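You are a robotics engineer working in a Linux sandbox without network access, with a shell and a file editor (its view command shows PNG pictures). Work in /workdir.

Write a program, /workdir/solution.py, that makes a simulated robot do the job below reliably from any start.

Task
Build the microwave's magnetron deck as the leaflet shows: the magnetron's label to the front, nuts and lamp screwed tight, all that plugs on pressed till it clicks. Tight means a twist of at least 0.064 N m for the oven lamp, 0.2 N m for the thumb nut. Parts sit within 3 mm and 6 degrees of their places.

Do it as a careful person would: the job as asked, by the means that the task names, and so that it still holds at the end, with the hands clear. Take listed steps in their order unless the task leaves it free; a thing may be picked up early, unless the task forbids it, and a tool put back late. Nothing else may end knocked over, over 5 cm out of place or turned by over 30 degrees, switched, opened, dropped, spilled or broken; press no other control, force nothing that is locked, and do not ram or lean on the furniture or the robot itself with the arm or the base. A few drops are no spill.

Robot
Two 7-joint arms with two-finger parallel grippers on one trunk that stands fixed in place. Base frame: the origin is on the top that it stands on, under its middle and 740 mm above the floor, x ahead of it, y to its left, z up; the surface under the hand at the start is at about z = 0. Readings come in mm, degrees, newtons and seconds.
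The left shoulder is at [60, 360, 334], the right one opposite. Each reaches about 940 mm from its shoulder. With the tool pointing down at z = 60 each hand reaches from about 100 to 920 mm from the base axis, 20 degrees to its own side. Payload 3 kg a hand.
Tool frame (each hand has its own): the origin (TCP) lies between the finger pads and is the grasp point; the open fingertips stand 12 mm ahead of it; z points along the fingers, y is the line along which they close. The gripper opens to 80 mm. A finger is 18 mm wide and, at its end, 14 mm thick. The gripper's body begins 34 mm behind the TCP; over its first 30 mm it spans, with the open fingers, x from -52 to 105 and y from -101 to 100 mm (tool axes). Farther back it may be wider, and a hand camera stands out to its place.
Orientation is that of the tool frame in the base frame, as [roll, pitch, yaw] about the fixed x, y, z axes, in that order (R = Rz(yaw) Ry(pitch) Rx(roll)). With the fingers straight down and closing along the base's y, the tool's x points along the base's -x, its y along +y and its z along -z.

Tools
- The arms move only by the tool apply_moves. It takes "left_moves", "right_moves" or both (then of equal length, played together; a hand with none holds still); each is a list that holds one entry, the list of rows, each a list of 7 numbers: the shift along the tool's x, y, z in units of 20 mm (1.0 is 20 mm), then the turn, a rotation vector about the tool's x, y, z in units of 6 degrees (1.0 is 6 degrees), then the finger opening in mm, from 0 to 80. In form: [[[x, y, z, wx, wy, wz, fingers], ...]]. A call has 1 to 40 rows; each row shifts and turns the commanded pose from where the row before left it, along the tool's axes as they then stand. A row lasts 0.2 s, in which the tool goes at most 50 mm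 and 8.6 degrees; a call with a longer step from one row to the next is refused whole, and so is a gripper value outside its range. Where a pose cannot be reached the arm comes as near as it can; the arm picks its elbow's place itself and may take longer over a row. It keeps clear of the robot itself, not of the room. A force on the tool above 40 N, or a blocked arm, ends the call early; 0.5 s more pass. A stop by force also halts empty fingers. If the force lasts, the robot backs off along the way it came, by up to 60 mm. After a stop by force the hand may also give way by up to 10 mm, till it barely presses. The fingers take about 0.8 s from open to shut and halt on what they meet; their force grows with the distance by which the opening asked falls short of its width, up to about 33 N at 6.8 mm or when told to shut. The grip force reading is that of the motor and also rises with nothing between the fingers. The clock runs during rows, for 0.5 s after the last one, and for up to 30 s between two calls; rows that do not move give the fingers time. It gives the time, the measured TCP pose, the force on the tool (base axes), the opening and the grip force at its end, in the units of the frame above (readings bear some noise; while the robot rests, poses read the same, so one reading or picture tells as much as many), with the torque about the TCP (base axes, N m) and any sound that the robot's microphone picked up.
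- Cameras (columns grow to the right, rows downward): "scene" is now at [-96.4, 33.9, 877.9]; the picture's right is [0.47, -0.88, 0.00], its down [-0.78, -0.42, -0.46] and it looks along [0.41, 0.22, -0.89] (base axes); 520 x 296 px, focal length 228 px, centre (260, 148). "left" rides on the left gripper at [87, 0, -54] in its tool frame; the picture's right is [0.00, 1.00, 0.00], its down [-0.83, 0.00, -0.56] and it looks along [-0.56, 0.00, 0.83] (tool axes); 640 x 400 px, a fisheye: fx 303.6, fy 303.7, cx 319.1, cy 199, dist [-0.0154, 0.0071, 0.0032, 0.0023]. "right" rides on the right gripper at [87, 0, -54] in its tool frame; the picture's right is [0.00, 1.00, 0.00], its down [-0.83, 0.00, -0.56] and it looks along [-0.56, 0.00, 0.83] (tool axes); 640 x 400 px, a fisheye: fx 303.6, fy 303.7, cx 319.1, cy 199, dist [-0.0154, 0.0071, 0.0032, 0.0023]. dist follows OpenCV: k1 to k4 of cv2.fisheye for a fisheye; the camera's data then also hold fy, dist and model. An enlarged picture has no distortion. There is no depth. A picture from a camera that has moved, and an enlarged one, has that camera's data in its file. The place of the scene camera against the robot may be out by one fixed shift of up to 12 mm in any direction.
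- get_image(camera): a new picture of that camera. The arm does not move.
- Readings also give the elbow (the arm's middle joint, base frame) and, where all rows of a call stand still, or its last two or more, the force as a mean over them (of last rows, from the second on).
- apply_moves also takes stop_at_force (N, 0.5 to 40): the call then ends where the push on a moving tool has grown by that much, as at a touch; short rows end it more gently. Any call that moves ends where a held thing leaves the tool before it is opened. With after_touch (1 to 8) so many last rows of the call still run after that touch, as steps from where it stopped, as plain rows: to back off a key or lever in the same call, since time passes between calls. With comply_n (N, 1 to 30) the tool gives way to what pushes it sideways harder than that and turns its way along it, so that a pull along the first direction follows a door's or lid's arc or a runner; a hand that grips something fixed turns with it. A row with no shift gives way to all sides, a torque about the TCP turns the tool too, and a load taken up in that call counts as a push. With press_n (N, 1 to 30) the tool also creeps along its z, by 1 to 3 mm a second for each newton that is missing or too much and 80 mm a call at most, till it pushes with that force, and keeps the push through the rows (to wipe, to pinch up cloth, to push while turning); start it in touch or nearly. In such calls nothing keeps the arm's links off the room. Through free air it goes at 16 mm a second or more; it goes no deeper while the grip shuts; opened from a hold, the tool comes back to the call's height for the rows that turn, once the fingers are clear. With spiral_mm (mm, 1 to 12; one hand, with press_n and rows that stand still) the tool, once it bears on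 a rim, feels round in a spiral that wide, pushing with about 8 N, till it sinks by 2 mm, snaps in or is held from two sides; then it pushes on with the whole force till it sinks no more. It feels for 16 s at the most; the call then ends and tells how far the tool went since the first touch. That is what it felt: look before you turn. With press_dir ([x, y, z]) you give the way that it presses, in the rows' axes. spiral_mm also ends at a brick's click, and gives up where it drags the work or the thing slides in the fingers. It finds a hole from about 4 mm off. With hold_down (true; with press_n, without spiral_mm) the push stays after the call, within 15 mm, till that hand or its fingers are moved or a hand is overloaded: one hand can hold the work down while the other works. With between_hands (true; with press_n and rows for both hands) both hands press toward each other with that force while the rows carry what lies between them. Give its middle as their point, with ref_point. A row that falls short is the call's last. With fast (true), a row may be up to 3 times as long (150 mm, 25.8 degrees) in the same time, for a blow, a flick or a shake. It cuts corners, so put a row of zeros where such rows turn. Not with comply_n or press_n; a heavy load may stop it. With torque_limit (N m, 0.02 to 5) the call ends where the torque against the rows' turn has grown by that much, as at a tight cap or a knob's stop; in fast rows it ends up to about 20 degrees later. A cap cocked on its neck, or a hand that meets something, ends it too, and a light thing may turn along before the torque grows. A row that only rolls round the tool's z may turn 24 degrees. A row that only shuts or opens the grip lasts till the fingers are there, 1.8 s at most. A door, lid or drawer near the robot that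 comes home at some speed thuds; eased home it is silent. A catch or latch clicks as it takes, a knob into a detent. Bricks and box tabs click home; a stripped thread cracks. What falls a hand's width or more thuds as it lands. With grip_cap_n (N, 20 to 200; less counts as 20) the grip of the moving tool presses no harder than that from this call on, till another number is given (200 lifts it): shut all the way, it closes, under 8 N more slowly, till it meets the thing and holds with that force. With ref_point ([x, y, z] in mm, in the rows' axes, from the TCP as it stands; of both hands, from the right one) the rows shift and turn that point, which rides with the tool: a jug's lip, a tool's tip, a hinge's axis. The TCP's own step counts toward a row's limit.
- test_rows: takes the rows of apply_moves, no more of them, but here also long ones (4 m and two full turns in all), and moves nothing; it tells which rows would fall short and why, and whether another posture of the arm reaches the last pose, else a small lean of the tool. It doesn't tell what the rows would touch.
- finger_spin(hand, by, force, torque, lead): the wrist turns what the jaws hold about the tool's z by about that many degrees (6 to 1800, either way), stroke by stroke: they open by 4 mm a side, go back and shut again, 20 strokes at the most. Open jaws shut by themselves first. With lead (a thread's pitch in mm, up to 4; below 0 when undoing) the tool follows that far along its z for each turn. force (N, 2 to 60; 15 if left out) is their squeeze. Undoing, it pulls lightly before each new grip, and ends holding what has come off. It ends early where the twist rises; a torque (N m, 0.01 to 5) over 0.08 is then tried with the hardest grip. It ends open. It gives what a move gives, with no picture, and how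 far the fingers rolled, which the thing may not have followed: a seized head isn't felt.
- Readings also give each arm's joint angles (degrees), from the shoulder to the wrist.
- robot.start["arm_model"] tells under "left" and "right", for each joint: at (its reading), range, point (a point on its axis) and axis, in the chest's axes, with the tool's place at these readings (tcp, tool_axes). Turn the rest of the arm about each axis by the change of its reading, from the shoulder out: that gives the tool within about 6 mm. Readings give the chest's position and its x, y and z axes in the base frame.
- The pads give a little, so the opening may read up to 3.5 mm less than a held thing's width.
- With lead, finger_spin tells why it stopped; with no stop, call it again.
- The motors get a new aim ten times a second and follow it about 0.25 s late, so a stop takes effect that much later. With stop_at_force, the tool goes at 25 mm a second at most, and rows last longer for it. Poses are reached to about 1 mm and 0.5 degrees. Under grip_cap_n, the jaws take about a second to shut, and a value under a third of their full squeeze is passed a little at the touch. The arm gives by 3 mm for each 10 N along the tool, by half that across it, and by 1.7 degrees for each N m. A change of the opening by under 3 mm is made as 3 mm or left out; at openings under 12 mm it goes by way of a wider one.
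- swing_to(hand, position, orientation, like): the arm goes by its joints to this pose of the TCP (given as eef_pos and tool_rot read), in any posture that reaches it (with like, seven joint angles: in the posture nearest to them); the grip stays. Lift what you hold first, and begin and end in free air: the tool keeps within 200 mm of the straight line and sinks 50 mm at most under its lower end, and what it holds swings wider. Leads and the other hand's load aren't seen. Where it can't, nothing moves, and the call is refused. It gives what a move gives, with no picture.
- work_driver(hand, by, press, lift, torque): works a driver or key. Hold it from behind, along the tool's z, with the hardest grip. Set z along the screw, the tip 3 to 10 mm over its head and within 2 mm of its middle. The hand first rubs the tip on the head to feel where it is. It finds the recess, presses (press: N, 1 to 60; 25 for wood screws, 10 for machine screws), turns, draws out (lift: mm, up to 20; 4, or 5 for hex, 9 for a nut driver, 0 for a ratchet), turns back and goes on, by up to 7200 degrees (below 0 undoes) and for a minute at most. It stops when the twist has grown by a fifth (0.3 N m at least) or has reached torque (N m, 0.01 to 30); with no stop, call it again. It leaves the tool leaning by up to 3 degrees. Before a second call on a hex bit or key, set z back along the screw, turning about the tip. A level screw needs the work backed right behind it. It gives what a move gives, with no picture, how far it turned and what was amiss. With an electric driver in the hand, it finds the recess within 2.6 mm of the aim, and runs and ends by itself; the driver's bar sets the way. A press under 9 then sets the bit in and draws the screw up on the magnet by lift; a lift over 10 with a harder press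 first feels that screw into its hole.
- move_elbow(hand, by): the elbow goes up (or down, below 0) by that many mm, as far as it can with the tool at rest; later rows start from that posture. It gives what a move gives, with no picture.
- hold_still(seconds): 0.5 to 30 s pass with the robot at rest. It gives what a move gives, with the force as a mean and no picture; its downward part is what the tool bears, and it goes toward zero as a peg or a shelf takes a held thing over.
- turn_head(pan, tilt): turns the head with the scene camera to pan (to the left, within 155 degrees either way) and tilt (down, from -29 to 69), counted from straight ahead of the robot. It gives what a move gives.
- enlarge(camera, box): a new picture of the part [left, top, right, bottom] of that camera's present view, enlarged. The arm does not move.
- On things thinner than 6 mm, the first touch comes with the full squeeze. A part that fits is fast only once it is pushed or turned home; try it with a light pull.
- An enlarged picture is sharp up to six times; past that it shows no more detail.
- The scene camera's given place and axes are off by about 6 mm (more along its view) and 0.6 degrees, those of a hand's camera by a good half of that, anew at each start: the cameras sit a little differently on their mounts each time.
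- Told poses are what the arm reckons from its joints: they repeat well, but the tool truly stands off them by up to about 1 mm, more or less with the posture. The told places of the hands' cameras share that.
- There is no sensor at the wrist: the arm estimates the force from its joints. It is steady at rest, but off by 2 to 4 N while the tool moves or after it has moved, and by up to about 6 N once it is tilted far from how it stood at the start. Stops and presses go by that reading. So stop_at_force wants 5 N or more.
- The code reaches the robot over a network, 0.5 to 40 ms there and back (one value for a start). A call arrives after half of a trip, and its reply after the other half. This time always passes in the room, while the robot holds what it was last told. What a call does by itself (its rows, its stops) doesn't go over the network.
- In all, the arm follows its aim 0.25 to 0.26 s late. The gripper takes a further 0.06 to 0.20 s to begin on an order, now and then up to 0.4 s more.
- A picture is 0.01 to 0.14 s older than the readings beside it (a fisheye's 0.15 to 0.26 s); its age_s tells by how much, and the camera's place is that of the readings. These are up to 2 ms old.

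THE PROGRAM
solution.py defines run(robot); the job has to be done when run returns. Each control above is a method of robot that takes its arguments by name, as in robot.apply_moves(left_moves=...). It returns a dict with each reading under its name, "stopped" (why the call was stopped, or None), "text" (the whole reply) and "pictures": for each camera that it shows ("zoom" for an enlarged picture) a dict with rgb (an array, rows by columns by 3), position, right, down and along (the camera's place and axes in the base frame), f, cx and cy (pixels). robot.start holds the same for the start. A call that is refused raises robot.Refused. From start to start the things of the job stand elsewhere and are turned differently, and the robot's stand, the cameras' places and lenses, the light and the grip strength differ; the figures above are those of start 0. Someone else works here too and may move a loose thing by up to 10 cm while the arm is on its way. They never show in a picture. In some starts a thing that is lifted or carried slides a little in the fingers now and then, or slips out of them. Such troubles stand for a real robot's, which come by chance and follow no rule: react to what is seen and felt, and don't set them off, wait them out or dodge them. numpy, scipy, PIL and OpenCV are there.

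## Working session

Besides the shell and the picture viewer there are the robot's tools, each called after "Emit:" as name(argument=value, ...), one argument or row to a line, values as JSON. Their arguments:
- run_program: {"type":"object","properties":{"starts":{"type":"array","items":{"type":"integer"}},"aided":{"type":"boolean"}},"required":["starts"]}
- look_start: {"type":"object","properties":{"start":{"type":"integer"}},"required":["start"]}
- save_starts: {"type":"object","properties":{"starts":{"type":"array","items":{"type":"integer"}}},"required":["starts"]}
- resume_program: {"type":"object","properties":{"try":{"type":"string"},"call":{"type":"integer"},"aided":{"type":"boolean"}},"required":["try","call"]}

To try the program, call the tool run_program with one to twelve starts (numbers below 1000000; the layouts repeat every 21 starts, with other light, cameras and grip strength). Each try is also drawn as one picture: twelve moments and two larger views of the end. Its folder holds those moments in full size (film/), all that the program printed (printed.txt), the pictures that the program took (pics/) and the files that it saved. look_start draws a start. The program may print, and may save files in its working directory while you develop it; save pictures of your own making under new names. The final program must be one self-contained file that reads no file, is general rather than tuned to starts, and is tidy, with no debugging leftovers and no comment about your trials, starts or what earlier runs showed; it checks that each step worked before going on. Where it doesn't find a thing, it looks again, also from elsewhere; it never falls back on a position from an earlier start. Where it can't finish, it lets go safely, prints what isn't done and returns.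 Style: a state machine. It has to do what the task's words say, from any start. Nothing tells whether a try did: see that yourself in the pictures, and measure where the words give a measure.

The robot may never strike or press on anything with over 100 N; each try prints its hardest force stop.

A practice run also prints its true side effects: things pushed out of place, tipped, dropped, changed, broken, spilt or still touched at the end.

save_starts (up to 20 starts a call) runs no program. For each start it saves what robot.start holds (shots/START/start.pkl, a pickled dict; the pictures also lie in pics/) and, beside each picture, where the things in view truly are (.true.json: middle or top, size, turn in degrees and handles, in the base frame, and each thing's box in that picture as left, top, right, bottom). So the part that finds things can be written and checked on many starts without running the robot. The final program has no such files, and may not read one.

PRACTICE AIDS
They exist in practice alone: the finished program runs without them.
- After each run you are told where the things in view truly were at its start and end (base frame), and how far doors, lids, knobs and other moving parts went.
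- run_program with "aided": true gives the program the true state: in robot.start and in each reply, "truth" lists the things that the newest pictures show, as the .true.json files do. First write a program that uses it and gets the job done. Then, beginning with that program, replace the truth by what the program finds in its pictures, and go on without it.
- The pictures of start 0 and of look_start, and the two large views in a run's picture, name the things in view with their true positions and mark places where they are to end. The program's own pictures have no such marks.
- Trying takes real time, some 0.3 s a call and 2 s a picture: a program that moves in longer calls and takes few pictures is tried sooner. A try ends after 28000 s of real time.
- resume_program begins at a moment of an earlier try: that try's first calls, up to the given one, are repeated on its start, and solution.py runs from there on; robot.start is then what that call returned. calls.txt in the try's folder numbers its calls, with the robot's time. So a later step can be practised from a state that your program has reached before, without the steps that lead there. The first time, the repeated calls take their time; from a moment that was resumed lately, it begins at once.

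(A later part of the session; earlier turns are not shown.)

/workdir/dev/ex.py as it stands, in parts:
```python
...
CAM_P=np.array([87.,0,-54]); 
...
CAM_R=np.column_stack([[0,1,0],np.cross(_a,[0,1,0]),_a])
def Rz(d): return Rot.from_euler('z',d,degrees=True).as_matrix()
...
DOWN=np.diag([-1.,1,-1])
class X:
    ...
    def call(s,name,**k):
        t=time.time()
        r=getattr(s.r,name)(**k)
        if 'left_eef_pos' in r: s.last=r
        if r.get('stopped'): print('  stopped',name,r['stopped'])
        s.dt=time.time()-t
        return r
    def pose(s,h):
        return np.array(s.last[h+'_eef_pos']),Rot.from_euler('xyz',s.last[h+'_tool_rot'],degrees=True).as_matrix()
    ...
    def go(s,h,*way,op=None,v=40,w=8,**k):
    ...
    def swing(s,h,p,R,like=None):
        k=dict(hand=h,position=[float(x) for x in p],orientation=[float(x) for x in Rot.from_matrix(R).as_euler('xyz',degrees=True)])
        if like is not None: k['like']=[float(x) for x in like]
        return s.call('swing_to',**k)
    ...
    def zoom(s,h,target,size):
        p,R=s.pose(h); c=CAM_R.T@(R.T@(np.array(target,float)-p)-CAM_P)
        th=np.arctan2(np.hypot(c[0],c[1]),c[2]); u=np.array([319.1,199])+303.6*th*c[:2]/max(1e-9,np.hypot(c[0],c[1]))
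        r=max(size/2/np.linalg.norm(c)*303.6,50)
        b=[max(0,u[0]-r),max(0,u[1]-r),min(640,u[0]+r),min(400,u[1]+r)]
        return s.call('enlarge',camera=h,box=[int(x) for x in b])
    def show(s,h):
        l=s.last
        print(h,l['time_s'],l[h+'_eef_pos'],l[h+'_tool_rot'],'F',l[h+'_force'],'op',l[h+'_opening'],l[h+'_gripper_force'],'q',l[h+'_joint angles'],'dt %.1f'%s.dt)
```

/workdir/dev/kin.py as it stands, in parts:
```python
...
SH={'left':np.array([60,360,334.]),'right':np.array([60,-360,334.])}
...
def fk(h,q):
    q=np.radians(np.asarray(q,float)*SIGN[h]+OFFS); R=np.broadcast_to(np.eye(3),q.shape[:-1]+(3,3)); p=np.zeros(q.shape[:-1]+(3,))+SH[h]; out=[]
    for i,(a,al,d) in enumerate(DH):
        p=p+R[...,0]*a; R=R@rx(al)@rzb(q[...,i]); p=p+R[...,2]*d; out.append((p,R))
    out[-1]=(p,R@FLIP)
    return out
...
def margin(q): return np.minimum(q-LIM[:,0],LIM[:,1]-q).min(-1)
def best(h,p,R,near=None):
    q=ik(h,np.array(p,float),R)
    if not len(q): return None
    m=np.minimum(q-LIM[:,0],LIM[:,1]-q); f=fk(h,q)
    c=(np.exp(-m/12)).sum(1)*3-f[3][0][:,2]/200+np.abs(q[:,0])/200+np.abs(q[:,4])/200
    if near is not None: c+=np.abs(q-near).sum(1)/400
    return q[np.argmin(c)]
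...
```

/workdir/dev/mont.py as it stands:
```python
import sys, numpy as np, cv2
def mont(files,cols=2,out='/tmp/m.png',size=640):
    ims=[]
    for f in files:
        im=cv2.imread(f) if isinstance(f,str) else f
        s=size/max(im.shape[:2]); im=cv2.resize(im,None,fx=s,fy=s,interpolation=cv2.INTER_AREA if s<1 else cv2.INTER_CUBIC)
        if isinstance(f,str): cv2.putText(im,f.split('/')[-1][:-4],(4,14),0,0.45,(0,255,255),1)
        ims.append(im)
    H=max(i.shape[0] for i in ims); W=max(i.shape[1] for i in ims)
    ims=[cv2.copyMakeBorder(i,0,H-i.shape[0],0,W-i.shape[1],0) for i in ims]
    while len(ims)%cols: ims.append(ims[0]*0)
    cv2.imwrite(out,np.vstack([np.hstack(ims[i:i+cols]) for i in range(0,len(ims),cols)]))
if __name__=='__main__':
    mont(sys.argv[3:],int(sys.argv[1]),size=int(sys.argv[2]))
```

```bash
cd /workdir; cat >> dev/ex.py <<'EOF'
    def sw(s,h,p,R):
        import kin
        q=kin.best(h,p,R,np.array(s.last[h+'_joint angles']))
        if q is None: print('unreachable',h,p); return None
        t=s.last['time_s']
        try: r=s.swing(h,p,R,q)
        except s.r.Refused as e: print('refused',h,p,e); return None
        print('sw',h,np.round(p),'like',q.round(),'got',np.round(s.last[h+'_joint angles']),'err',(s.pose(h)[0]-p).round(1),'t %.1f %.1f'%(s.last['time_s']-t,s.dt))
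        return r
    def campose(s,eye,target,up):
        a=np.array(target,float)-eye; a/=np.linalg.norm(a); r=np.cross(a,up); r/=np.linalg.norm(r)
        R=np.column_stack([r,np.cross(a,r),a])@CAM_R.T
        return np.array(eye,float)-R@CAM_P,R
    def snap(s,name,h,target,size):
        import pickle
        r=s.zoom(h,target,size); z=dict(r['pictures']['zoom']); z['state']={k:v for k,v in s.last.items() if k not in('pictures','text')}; z['hand']=h; z['truth']=r.get('truth')
        pickle.dump(z,open(name+'.pkl','wb'))
        from PIL import Image; Image.fromarray(z['rgb']).save(name+'.png')
        return z
EOF
cat > solution.py <<'EOF'
import sys; sys.path.insert(0,'/workdir/dev')
from ex import *
def run(robot):
    x=X(robot)
    P=np.array([420,-120,280.])
    x.sw('right',P,DOWN)
    p,R=x.campose(P+[0,480,60],P+[0,0,60],[0,0,1])
    x.sw('left',p,R)
    print(x.last['text'])
    for yaw in (0,90,-90,45):
        x.sw('right',P,Rz(yaw)@DOWN)
        for op in ((80,40,10) if yaw==90 else (80,) if yaw else (80,10)):
            x.go('right',(P,Rz(yaw)@DOWN),(P,None),(P,None),(P,None),op=op)
            x.snap(f'g{yaw}_{op}','left',P+[0,0,70],260)
        if yaw==0: x.snap('gwide','left',P+[0,0,150],500)
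    for op in (80,60,40,20,10,0):
        x.go('left',(p,R),(p,None),(p,None),(p,None),(p,None),op=op); x.show('left')
        x.snap(f'own{op}','left',p,110)
EOF
```

```text
(no output)
```

Emit:
run_program(
  starts=[0],
  aided=true,
)

```text
start 0: the program crashed; ended at 4 s after 5 calls; force stops 0; side effects: none; picture: runs/005_start0/film.png
truly, at the start (base frame, mm): magnetron deck middle [280.0, 250.0, 30.0], turned -90.0 degrees; mesh gasket middle [455.0, 326.0, 19.0], turned -87.0 degrees; magnetron middle [211.0, 543.0, 65.0], turned -88.0 degrees; fan motor middle [304.0, -23.0, 27.0], turned -85.0 degrees; air duct middle [344.0, 691.0, 50.0], turned 165.0 degrees; capacitor middle [582.0, -137.0, 45.0], turned -12.0 degrees; rubber grommet middle [259.0, -274.0, 6.0], turned -171.0 degrees; thumb nut middle [264.0, -113.0, 16.0], turned -96.0 degrees; thumb nut middle [259.0, -169.0, 16.0], turned -96.0 degrees; thumb nut middle [324.0, -119.0, 16.0], turned -96.0 degrees; thumb nut middle [319.0, -175.0, 16.0], turned -96.0 degrees; thermal cutout middle [484.0, 223.0, 10.0], turned 65.0 degrees; filter box lid middle [585.0, 523.0, 12.0], turned 38.0 degrees; blower wheel middle [233.0, 735.0, 14.0], turned 42.0 degrees; cartridge fuse middle [479.0, 65.0, 21.0], turned -90.0 degrees; power relay middle [484.0, 175.0, 19.0], turned -132.0 degrees
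truly, at the end (base frame, mm): magnetron deck middle [280.0, 250.0, 30.0], turned -90.0 degrees; mesh gasket middle [455.0, 326.0, 19.0], turned -87.0 degrees; magnetron middle [211.0, 543.0, 65.0], turned -88.0 degrees; fan motor middle [304.0, -23.0, 27.0], turned -85.0 degrees; air duct middle [344.0, 691.0, 50.0], turned 165.0 degrees; capacitor middle [582.0, -137.0, 45.0], turned -12.0 degrees; rubber grommet middle [259.0, -274.0, 6.0], turned -171.0 degrees; thumb nut middle [264.0, -113.0, 16.0], turned -96.0 degrees; thumb nut middle [259.0, -169.0, 16.0], turned -96.0 degrees; thumb nut middle [324.0, -119.0, 16.0], turned -96.0 degrees; thumb nut middle [319.0, -175.0, 16.0], turned -96.0 degrees; thermal cutout middle [484.0, 223.0, 10.0], turned 65.0 degrees; filter box lid middle [585.0, 523.0, 12.0], turned 38.0 degrees; blower wheel middle [233.0, 735.0, 14.0], turned 42.0 degrees; cartridge fuse middle [479.0, 65.0, 21.0], turned -90.0 degrees; power relay middle [484.0, 175.0, 19.0], turned -132.0 degrees
sw right [ 420. -120.  280.] like [ 31. -16.   3. 144.   1.  52.  33.] got [ 32. -16.   1. 144.   0.  52.  33.] err [ 0.1  0.2 -0.2] t 1.9 1.5
refused left [420.         266.48133042 298.29558249] it found no way there; nothing moved
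time_s: 1.9
left_eef_pos: [433.4, 511.1, 304.8]
left_tool_rot: [-180.0, -0.1, 179.9]
left_force: [0.0, 0.1, -0.1]
left_torque: [0.0, -0.01, -0.01]
left_opening: 79.9
left_gripper_force: 0.1
left_joint angles: [-22.0, -23.4, 0.0, 147.2, 0.0, 56.3, -22.1]
left_elbow: [14.0, 340.8, 656.9]
right_eef_pos: [420.1, -119.8, 279.8]
right_tool_rot: [179.9, 0.1, 180.0]
right_force: [0.6, 0.5, 2.4]
right_torque: [-0.01, 0.12, 0.0]
right_opening: 79.9
right_gripper_force: 0.1
right_joint angles: [32.5, -16.0, 1.1, 144.4, 0.4, 51.5, 33.3]
right_elbow: [53.1, -362.9, 661.2]
chest position: [0.0, -0.1, 333.9]
chest axes: [[1.0, -0.0001, 0.0], [0.0001, 1.0, 0.0], [0.0, 0.0, 1.0]]
head pan, tilt: [28.1, 62.5]
sw right [ 420. -120.  280.] like [ 31. -16.   3. 144.   1.  52.  33.] got [ 32. -16.   1. 144.   0.  52.  33.] err [ 0.   0.1 -0.5] t 0.7 0.5
Traceback (most recent call last):
  File "solution.py", line 14, in run
    x.snap(f'g{yaw}_{op}','left',P+[0,0,70],260)
    ~~~~~~^^^^^^^^^^^^^^^^^^^^^^^^^^^^^^^^^^^^^^
  File "/workdir/dev/ex.py", line 79, in snap
    r=s.zoom(h,target,size); z=dict(r['pictures']['zoom']); z['state']={k:v for k,v in s.last.items() if k not in('pictures','text')}; z['hand']=h; z['truth']=r.get('truth')
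  File "/workdir/dev/ex.py", line 60, in zoom
    return s.call('enlarge',camera=h,box=[int(x) for x in b])
           ~~~~~~^^^^^^^^^^^^^^^^^^^^^^^^^^^^^^^^^^^^^^^^^^^^
  File "/workdir/dev/ex.py", line 18, in call
    r=getattr(s.r,name)(**k)
Refused: -70 is not a number from 0 to 640
```

```bash
cd /workdir; sed -i 's/P+\[0,0,60\],\[0,0,1\])/P+[0,0,60],[0,0,-1])/; s/    x.sw(.left.,p,R)/    x.sw("left",p,R) or x.go("left",(p,R))/; /print(x.last\[.text.\])/d' solution.py; cat solution.py | sed -n 5,10p
```

```text
    P=np.array([420,-120,280.])
    x.sw('right',P,DOWN)
    p,R=x.campose(P+[0,480,60],P+[0,0,60],[0,0,-1])
    x.sw("left",p,R) or x.go("left",(p,R))
    for yaw in (0,90,-90,45):
        x.sw('right',P,Rz(yaw)@DOWN)
```

Emit:
run_program(
  starts=[0],
  aided=true,
)

```text
start 0: the program ran to its end; ended at 38 s after 33 calls; force stops 0; side effects: none; picture: runs/006_start0/film.png
truly, at the start (base frame, mm): magnetron deck middle [280.0, 250.0, 30.0], turned -90.0 degrees; mesh gasket middle [455.0, 326.0, 19.0], turned -87.0 degrees; magnetron middle [211.0, 543.0, 65.0], turned -88.0 degrees; fan motor middle [304.0, -23.0, 27.0], turned -85.0 degrees; air duct middle [344.0, 691.0, 50.0], turned 165.0 degrees; capacitor middle [582.0, -137.0, 45.0], turned -12.0 degrees; rubber grommet middle [259.0, -274.0, 6.0], turned -171.0 degrees; thumb nut middle [264.0, -113.0, 16.0], turned -96.0 degrees; thumb nut middle [259.0, -169.0, 16.0], turned -96.0 degrees; thumb nut middle [324.0, -119.0, 16.0], turned -96.0 degrees; thumb nut middle [319.0, -175.0, 16.0], turned -96.0 degrees; thermal cutout middle [484.0, 223.0, 10.0], turned 65.0 degrees; filter box lid middle [585.0, 523.0, 12.0], turned 38.0 degrees; blower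 wheel middle [233.0, 735.0, 14.0], turned 42.0 degrees; cartridge fuse middle [479.0, 65.0, 21.0], turned -90.0 degrees; power relay middle [484.0, 175.0, 19.0], turned -132.0 degrees
truly, at the end (base frame, mm): magnetron deck middle [280.0, 250.0, 30.0], turned -90.0 degrees; mesh gasket middle [455.0, 326.0, 19.0], turned -87.0 degrees; magnetron middle [211.0, 543.0, 65.0], turned -88.0 degrees; fan motor middle [304.0, -23.0, 27.0], turned -85.0 degrees; air duct middle [344.0, 691.0, 50.0], turned 165.0 degrees; capacitor middle [582.0, -137.0, 45.0], turned -12.0 degrees; rubber grommet middle [259.0, -274.0, 6.0], turned -171.0 degrees; rubber grommet middle [65.0, 113.0, 6.0], turned 88.0 degrees; thumb nut middle [264.0, -113.0, 16.0], turned -96.0 degrees; thumb nut middle [259.0, -169.0, 16.0], turned -96.0 degrees; thumb nut middle [324.0, -119.0, 16.0], turned -96.0 degrees; thumb nut middle [319.0, -175.0, 16.0], turned -96.0 degrees; thermal cutout middle [484.0, 223.0, 10.0], turned 65.0 degrees; filter box lid middle [585.0, 523.0, 12.0], turned 38.0 degrees; blower wheel middle [233.0, 735.0, 14.0], turned 42.0 degrees; cartridge fuse middle [479.0, 65.0, 21.0], turned -90.0 degrees
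sw right [ 420. -120.  280.] like [ 31. -16.   3. 144.   1.  52.  33.] got [ 32. -16.   1. 144.   0.  52.  33.] err [-0.1 -0.2 -0.2] t 1.9 1.7
sw left [420. 266. 382.] like [  -7.  -30.   -3.  149.   54.   81. -119.] got [  -5.  -30.   -4.  150.   54.   80. -119.] err [0.2 0.  0.3] t 3.0 2.0
sw right [ 420. -120.  280.] like [ 31. -16.   3. 144.   1.  52.  33.] got [ 32. -16.   1. 144.   0.  52.  33.] err [ 0.   0.1 -0.3] t 0.7 0.6
sw right [ 420. -120.  280.] like [ 31. -16.   3. 144.   1.  52. -57.] got [ 31. -16.   2. 144.   1.  52. -57.] err [0.  0.2 0.1] t 3.2 1.7
sw right [ 420. -120.  280.] like [-31. -34.  62. 142.  35.  60.  97.] got [-30. -33.  61. 143.  34.  60.  98.] err [-0.3  0.2 -0.4] t 4.6 3.6
sw right [ 420. -120.  280.] like [  1. -19.  32. 144.  13.  53. -21.] got [  0. -19.  33. 144.  13.  53. -21.] err [-0.2  0.1  0.2] t 3.7 2.6
left 29.4 [419.6, 266.3, 381.8] [-179.8, 55.7, 90.0] F [3.9, 0.8, -2.8] op 79.9 0.0 q [-5.3, -30.3, -4.5, 149.4, 53.6, 80.1, -118.5] dt 0.9
left 31.2 [420.3, 266.7, 382.0] [-179.8, 55.7, 90.0] F [2.8, 0.7, -2.8] op 59.9 0.1 q [-5.3, -30.1, -4.5, 149.3, 53.5, 80.1, -118.5] dt 1.0
left 32.9 [419.5, 266.4, 380.9] [179.7, 56.2, 89.7] F [2.3, -1.0, -1.4] op 40.0 0.1 q [-5.2, -30.2, -4.7, 149.6, 53.9, 80.0, -119.0] dt 1.0
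left 34.7 [420.3, 266.7, 382.1] [-179.9, 55.7, 90.5] F [2.7, 0.3, -1.3] op 20.0 0.0 q [-5.4, -30.4, -4.5, 149.5, 53.8, 79.7, -118.3] dt 1.0
left 36.4 [420.4, 266.7, 382.1] [-179.8, 55.7, 90.0] F [2.6, 0.2, -1.2] op 10.1 0.0 q [-5.3, -30.1, -4.6, 149.3, 53.5, 80.1, -118.5] dt 1.2
left 38.2 [419.9, 265.5, 380.8] [179.8, 56.2, 89.7] F [3.1, 1.2, -1.1] op 0.0 25.3 q [-5.1, -30.2, -4.7, 149.6, 54.0, 79.9, -119.0] dt 1.3
```

```bash
cd /workdir/runs/006_start0; python3 ../../dev/mont.py 3 600 g0_80.png g0_10.png gwide.png g90_80.png g90_40.png g90_10.png
```

```text
(no output)
```

View /tmp/m.png

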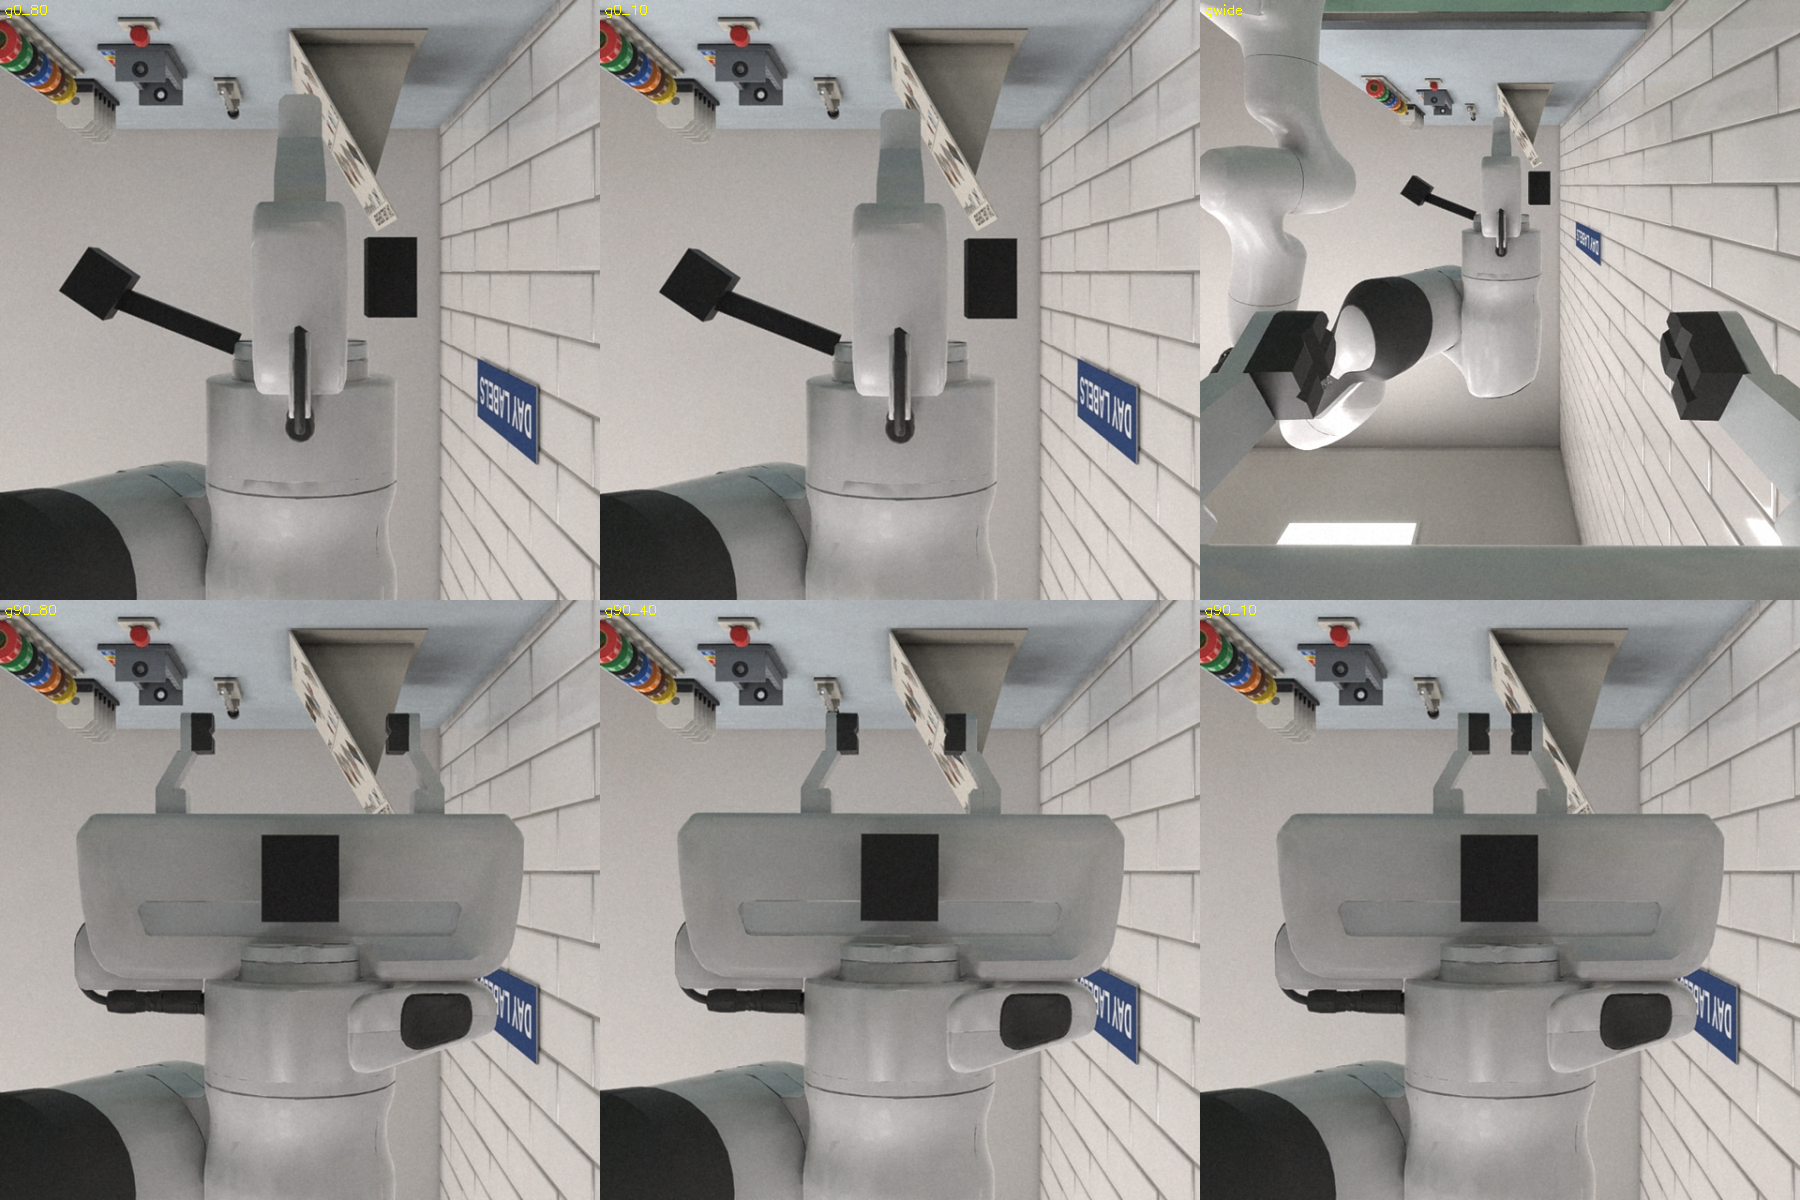

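```bash
cd /workdir; cat > dev/meas.py <<'EOF'
import numpy as np, cv2, pickle, json
from scipy.spatial.transform import Rotation as Rot
def load(f):
    if f.endswith('.pkl'): return pickle.load(open(f,'rb'))
    z=json.load(open(f[:-4]+'.json')); z={k:(np.array(v) if isinstance(v,list) else v) for k,v in z.items()}; z['rgb']=cv2.imread(f)[...,::-1].copy(); return z
def proj(z,P):
    R=np.column_stack([z['right'],z['down'],z['along']]); c=(np.asarray(P,float)-z['position'])@R
    return c[...,:2]/c[...,2:]*z['f']+[z['cx']-.5,z['cy']-.5]
def rect(z,o,u,v,ur,vr,size=600,step=10,name=''):
    o,u,v=[np.array(a,float) for a in(o,u,v)]
    s=size/max(ur[1]-ur[0],vr[1]-vr[0]); W,H=int((ur[1]-ur[0])*s),int((vr[1]-vr[0])*s)
    U,V=np.meshgrid(ur[0]+(np.arange(W)+.5)/s,vr[1]-(np.arange(H)+.5)/s)
    m=proj(z,o+U[...,None]*u+V[...,None]*v).astype(np.float32)
    im=cv2.remap(np.ascontiguousarray(z['rgb'][...,::-1]),m[...,0],m[...,1],cv2.INTER_CUBIC)
    g=im.copy()
    for a in np.arange(np.ceil(ur[0]/step)*step,ur[1],step):
        X=int((a-ur[0])*s); cv2.line(g,(X,0),(X,H),(0,0,255) if a==0 else (255,255,0),1)
    for a in np.arange(np.ceil(vr[0]/step)*step,vr[1],step):
        Y=int((vr[1]-a)*s); cv2.line(g,(0,Y),(W,Y),(0,0,255) if a==0 else (255,255,0),1)
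    im=cv2.addWeighted(im,.7,g,.3,0)
    k=1 if step*s>30 else 2
    for a in np.arange(np.ceil(ur[0]/step/k)*step*k,ur[1],step*k): cv2.putText(im,'%g'%(a+0),(int((a-ur[0])*s)-8,H-4),0,.38,(0,255,255),1)
    for a in np.arange(np.ceil(vr[0]/step/k)*step*k,vr[1],step*k): cv2.putText(im,'%g'%(a+0),(1,int((vr[1]-a)*s)+4),0,.38,(0,255,255),1)
    cv2.putText(im,name,(40,14),0,.5,(0,255,255),1)
    return im
def tool(z,h):
    s=z['state']; return np.array(s[h+'_eef_pos']),Rot.from_euler('xyz',s[h+'_tool_rot'],degrees=True).as_matrix()
EOF
cd dev; python3 -c "
from meas import *; from mont import mont
d='../runs/006_start0/'
ims=[]
z=load(d+'g0_80.pkl'); p,R=tool(z,'right'); ims.append(rect(z,p,R[:,0],R[:,2],(-70,120),(-170,20),800,name='side y=0'))
z=load(d+'g90_40.pkl'); p,R=tool(z,'right'); ims.append(rect(z,p-R[:,0]*9,R[:,1],R[:,2],(-60,60),(-100,20),800,5,name='front x=-9'))
for o in (40,0):
  z=load(d+f'own{o}.pkl'); ims.append(z['rgb'][130:510,:,::-1].copy())
mont(ims,2,size=800)
"
```

```text
(no output)
```

View /tmp/m.png

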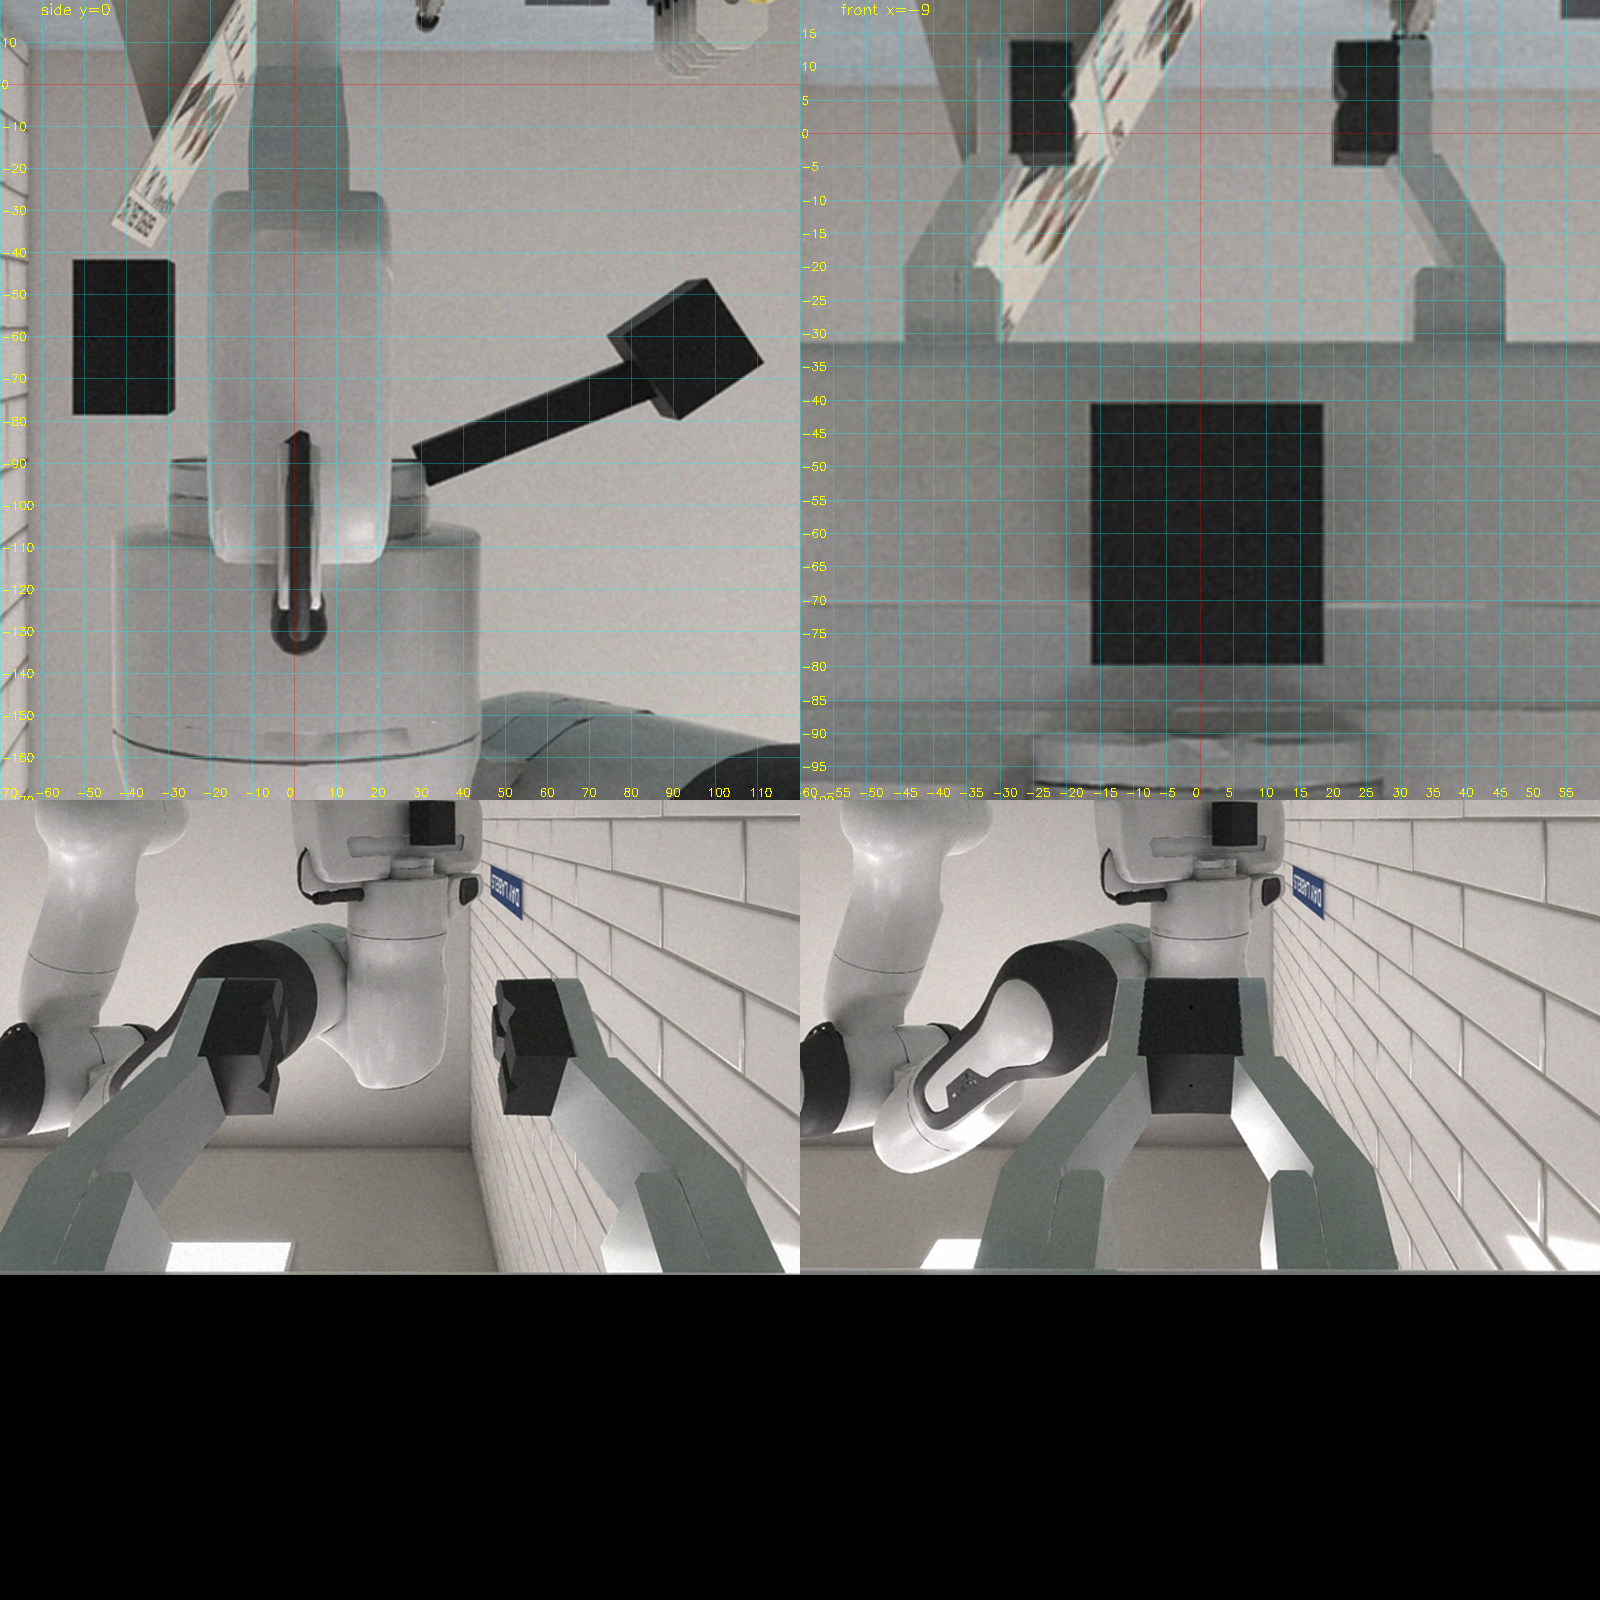

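```bash
cd /workdir
cat >> dev/ex.py <<'EOF'
    def survey(s):
        th={}
        def add(r):
            for t in r.get('truth') or []: th[(t['name'],tuple(t['centre']))]=t
        add(s.r.start)
        s.sw('left',[300,700,350],Rz(50)@DOWN); add(s.call('get_image',camera='left'))
        s.sw('right',[300,-600,350],Rz(-50)@DOWN); add(s.call('get_image',camera='right'))
        add(s.call('get_image',camera='scene'))
        s.things=list(th.values()); return s.things
    def safe(s,h,p,R,zmin=150):
        import kin
        q=kin.best(h,p,R,np.array(s.last[h+'_joint angles']))
        if q is None or kin.margin(q)<6: return None
        f=kin.fk(h,q)
        pts=[p+R@np.array(a) for a in([0,0,12],[100,0,-50],[0,100,-40],[0,-100,-40],[-52,0,-45])]
        big=[f[3][0],f[4][0],p-R[:,2]*207]
        for a,m in [(a,0) for a in pts]+[(a,70) for a in big]:
            if a[2]<zmin+m or a[0]>720-m: return None
            if a[0]+m>490+a[2]*.3 and a[2]<400+m and -200<a[1]<600: return None
            if np.hypot(a[0]-60,a[1]-kin.SH[h][1])<140+m and a[2]<480: return None
            if np.hypot(a[0],a[1])<120+m: return None
            if np.hypot(a[0]-60,a[1]+kin.SH[h][1])<230+m: return None
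        return q
EOF
cat > solution.py <<'EOF'
import sys; sys.path.insert(0,'/workdir/dev')
from ex import *
import io, contextlib
def run(robot):
    x=X(robot)
    buf=io.StringIO()
    with contextlib.redirect_stdout(buf):
        th=x.survey(); done=set(); deck=[t for t in th if t['name']=='magnetron deck'][0]
        park={'left':([300,700,350],Rz(50)@DOWN),'right':([300,-600,350],Rz(-50)@DOWN)}
        for h in('left','right'):
          for t in th:
            c=np.array(t['centre']); 
            if t['name'] in done or t is deck or (c[1]>deck['centre'][1]-30)!=(h=='left'): continue
            done.add(t['name']); nm=t['name'].split()[-1]; print(t)
            size=np.linalg.norm(t['size'])*1.05
            n=0
            for az,el in [(None,90),(0,28),(90,28),(180,28),(270,28)]:
                got=False
                for az2 in ([180,140,220,100,260] if az is None else [t['yaw']+az]):
                  for el2,dist in ([(89.9,330),(89.9,400)] if az is None else [(28,330),(28,400),(35,400),(45,330),(55,330)]):
                    d=Rz(az2)@np.array([np.cos(np.radians(el2)),0,np.sin(np.radians(el2))])
                    p,R=x.campose(c+d*dist,c,[0,0,-1])
                    if x.safe(h,p,R) is None: continue
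                    if x.sw(h,p,R) is None: continue
                    x.snap(f'{nm}_{az}',h,c,size); got=True; break
                  if got: break
          x.sw(h,*park[h])
    open('log.txt','w').write(buf.getvalue())
EOF
```

```text
(no output)
```

Emit:
run_program(
  starts=[2,4],
  aided=true,
)

```text
start 2: the program ran to its end; ended at 219 s after 109 calls; force stops 0; side effects: none; picture: runs/007_start2/film.png
truly, at the start (base frame, mm): magnetron deck middle [261.0, 49.0, 30.0], turned -87.0 degrees; mesh gasket middle [474.0, 173.0, 19.0], turned -90.0 degrees; magnetron middle [281.0, 342.0, 65.0], turned -97.0 degrees; fan motor middle [181.0, -223.0, 27.0], turned 97.0 degrees; air duct middle [303.0, 458.0, 50.0], turned -110.0 degrees; capacitor middle [431.0, -325.0, 45.0], turned -67.0 degrees; rubber grommet middle [483.0, -421.0, 6.0], turned -3.0 degrees; thumb nut middle [299.0, -311.0, 16.0], turned -88.0 degrees; thumb nut middle [301.0, -367.0, 16.0], turned -88.0 degrees; thumb nut middle [359.0, -309.0, 16.0], turned -88.0 degrees; thumb nut middle [342.0, -384.0, 16.0], turned 169.0 degrees; thermal cutout middle [407.0, 88.0, 10.0], turned -55.0 degrees; filter box lid middle [474.0, 248.0, 20.0], turned -90.0 degrees; blower wheel middle [473.0, 508.0, 14.0], turned -106.0 degrees; cartridge fuse middle [456.0, -100.0, 21.0], turned -86.0 degrees; power relay middle [507.0, -313.0, 14.0], turned -155.0 degrees
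truly, at the end (base frame, mm): magnetron deck middle [261.0, 49.0, 30.0], turned -87.0 degrees; magnetron middle [281.0, 342.0, 65.0], turned -97.0 degrees; fan motor middle [181.0, -223.0, 27.0], turned 97.0 degrees; air duct middle [303.0, 458.0, 50.0], turned -110.0 degrees; capacitor middle [431.0, -325.0, 45.0], turned -67.0 degrees; rubber grommet middle [483.0, -421.0, 6.0], turned -3.0 degrees; thumb nut middle [299.0, -311.0, 16.0], turned -88.0 degrees; thumb nut middle [301.0, -367.0, 16.0], turned -88.0 degrees; thumb nut middle [359.0, -309.0, 16.0], turned -88.0 degrees; thumb nut middle [342.0, -384.0, 16.0], turned 169.0 degrees; filter box lid middle [474.0, 248.0, 20.0], turned -90.0 degrees; blower wheel middle [473.0, 508.0, 14.0], turned -106.0 degrees; cartridge fuse middle [456.0, -100.0, 21.0], turned -86.0 degrees; power relay middle [507.0, -313.0, 14.0], turned -155.0 degrees; terminal boot middle [399.0, 139.0, 10.0], turned -83.0 degrees; oven lamp middle [491.0, 393.0, 20.0], turned -14.0 degrees

start 4: the program ran to its end; ended at 190 s after 91 calls; force stops 0; side effects: none; picture: runs/007_start4/film.png
truly, at the start (base frame, mm): magnetron deck middle [292.0, 135.0, 30.0], turned -91.0 degrees; mesh gasket middle [478.0, 270.0, 19.0], turned -90.0 degrees; magnetron middle [330.0, 452.0, 65.0], turned -105.0 degrees; fan motor middle [316.0, -138.0, 27.0], turned -89.0 degrees; air duct middle [532.0, 591.0, 50.0], turned -57.0 degrees; capacitor middle [398.0, -349.0, 45.0], turned -47.0 degrees; thumb nut middle [315.0, -210.0, 16.0], turned -92.0 degrees; thumb nut middle [313.0, -266.0, 16.0], turned -92.0 degrees; thumb nut middle [364.0, -205.0, 16.0], turned 11.0 degrees; thumb nut middle [373.0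, -268.0, 16.0], turned -92.0 degrees; thermal cutout middle [465.0, 80.0, 10.0], turned -113.0 degrees; filter box lid middle [238.0, 583.0, 12.0], turned 180.0 degrees; blower wheel middle [42.0, 531.0, 14.0], turned 22.0 degrees; cartridge fuse middle [464.0, -48.0, 21.0], turned -92.0 degrees; power relay middle [652.0, -196.0, 14.0], turned -3.0 degrees; terminal boot middle [124.0, -92.0, 10.0], turned 96.0 degrees
truly, at the end (base frame, mm): magnetron deck middle [292.0, 135.0, 30.0], turned -91.0 degrees; mesh gasket middle [478.0, 270.0, 19.0], turned -90.0 degrees; magnetron middle [330.0, 452.0, 65.0], turned -105.0 degrees; fan motor middle [316.0, -138.0, 27.0], turned -89.0 degrees; air duct middle [532.0, 591.0, 50.0], turned -57.0 degrees; capacitor middle [398.0, -349.0, 45.0], turned -47.0 degrees; rubber grommet middle [271.0, -322.0, 6.0], turned -118.0 degrees; thumb nut middle [315.0, -210.0, 16.0], turned -92.0 degrees; thumb nut middle [313.0, -266.0, 16.0], turned -92.0 degrees; thumb nut middle [364.0, -205.0, 16.0], turned 11.0 degrees; thumb nut middle [373.0, -268.0, 16.0], turned -92.0 degrees; filter box lid middle [238.0, 583.0, 12.0], turned 180.0 degrees; blower wheel middle [42.0, 531.0, 14.0], turned 22.0 degrees; power relay middle [652.0, -196.0, 14.0], turned -3.0 degrees; terminal boot middle [124.0, -92.0, 10.0], turned 96.0 degrees; oven lamp middle [478.0, 470.0, 35.0], turned -90.0 degrees
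```

```bash
cd /workdir; ls runs/007_start2/*.png runs/007_start4/*.png | xargs -n1 basename | tr '\n' ' '; grep -c refused runs/007_start*/log.txt; cd runs/007_start2; python3 ../../dev/mont.py 3 520 magnetron_*.png ../007_start4/magnetron_*.png
```

```text
boot_0.png boot_180.png boot_270.png boot_None.png capacitor_0.png capacitor_180.png capacitor_90.png capacitor_None.png cutout_0.png cutout_180.png cutout_270.png cutout_90.png cutout_None.png duct_180.png duct_90.png duct_None.png film.png fuse_0.png fuse_180.png fuse_270.png fuse_None.png gasket_270.png gasket_None.png grommet_0.png grommet_180.png grommet_270.png grommet_90.png grommet_None.png lamp_180.png lamp_270.png lamp_90.png lid_270.png lid_None.png magnetron_0.png magnetron_180.png magnetron_90.png magnetron_None.png motor_270.png motor_None.png nut_0.png nut_180.png nut_90.png nut_None.png relay_0.png relay_180.png relay_270.png relay_90.png relay_None.png wheel_0.png wheel_180.png wheel_270.png wheel_None.png boot_270.png boot_90.png boot_None.png capacitor_0.png capacitor_90.png capacitor_None.png cutout_0.png cutout_270.png cutout_None.png duct_180.png duct_270.png duct_None.png film.png fuse_0.png fuse_180.png fuse_270.png fuse_None.png gasket_270.png gasket_None.png grommet_180.png grommet_90.png grommet_None.png lamp_180.png lamp_270.png lamp_None.png lid_180.png lid_270.png lid_None.png magnetron_0.png magnetron_180.png magnetron_90.png magnetron_None.png motor_180.png motor_90.png motor_None.png nut_180.png nut_90.png nut_None.png relay_180.png wheel_0.png wheel_180.png wheel_90.png wheel_None.png runs/007_start2/log.txt:0
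runs/007_start4/log.txt:0
```

View /tmp/m.png

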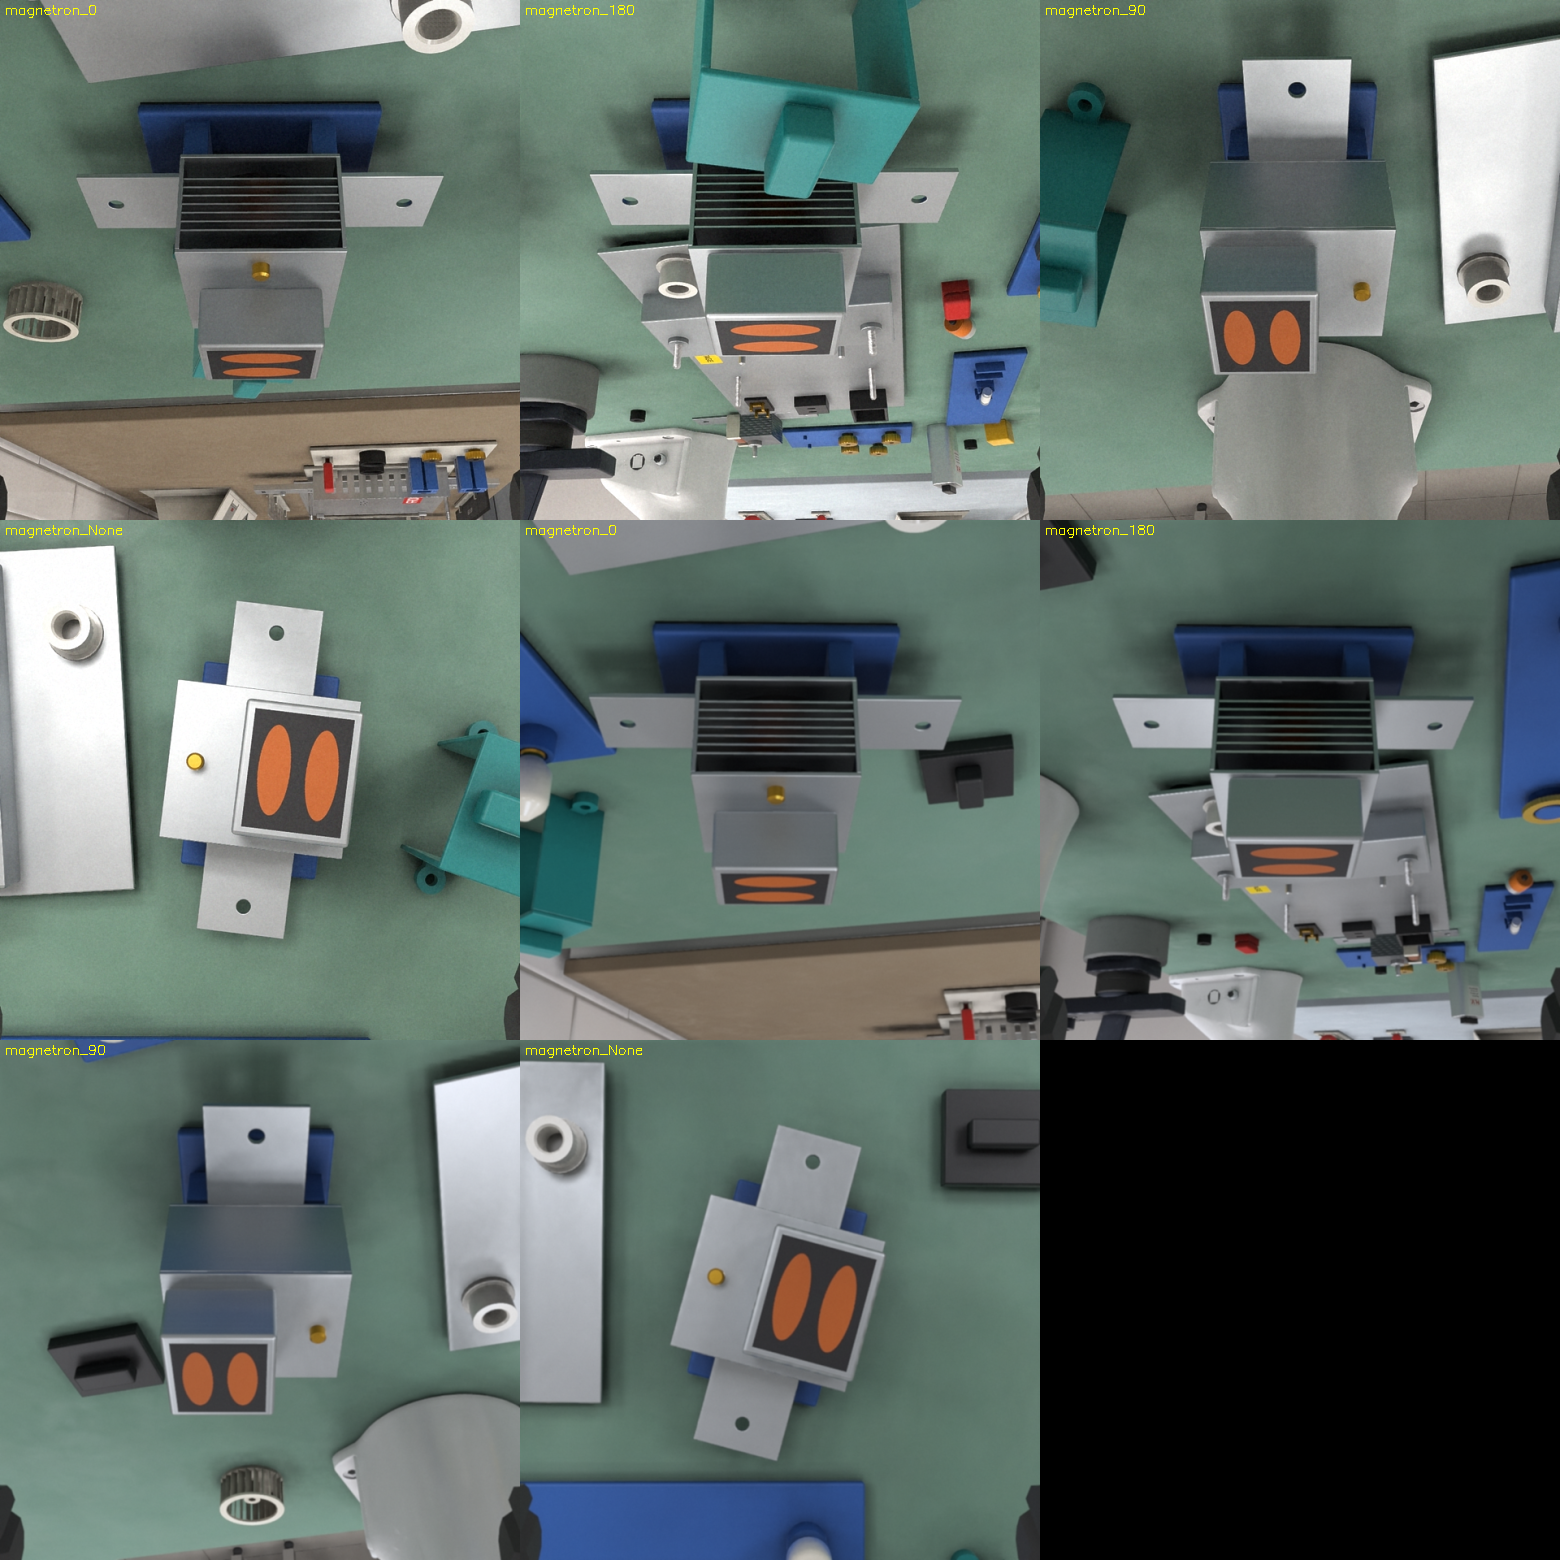

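```bash
cd /workdir; cat > dev/mup.py <<'EOF'
import sys,cv2
from mont import mont
ims=[]
for f in sys.argv[3:]:
    im=cv2.imread(f)[::-1,::-1].copy(); cv2.putText(im,f[-22:-4],(4,22),0,.8,(0,255,255),2); ims.append(im)
mont(ims,int(sys.argv[1]),size=int(sys.argv[2]))
EOF
cd runs/007_start2; python3 ../../dev/mup.py 5 380 boot_{0,180,270,None}.png grommet_0.png capacitor_{0,90,180,None}.png grommet_None.png cutout_{0,90,180,270,None}.png relay_{0,90,180,270,None}.png
```

```text
(no output)
```

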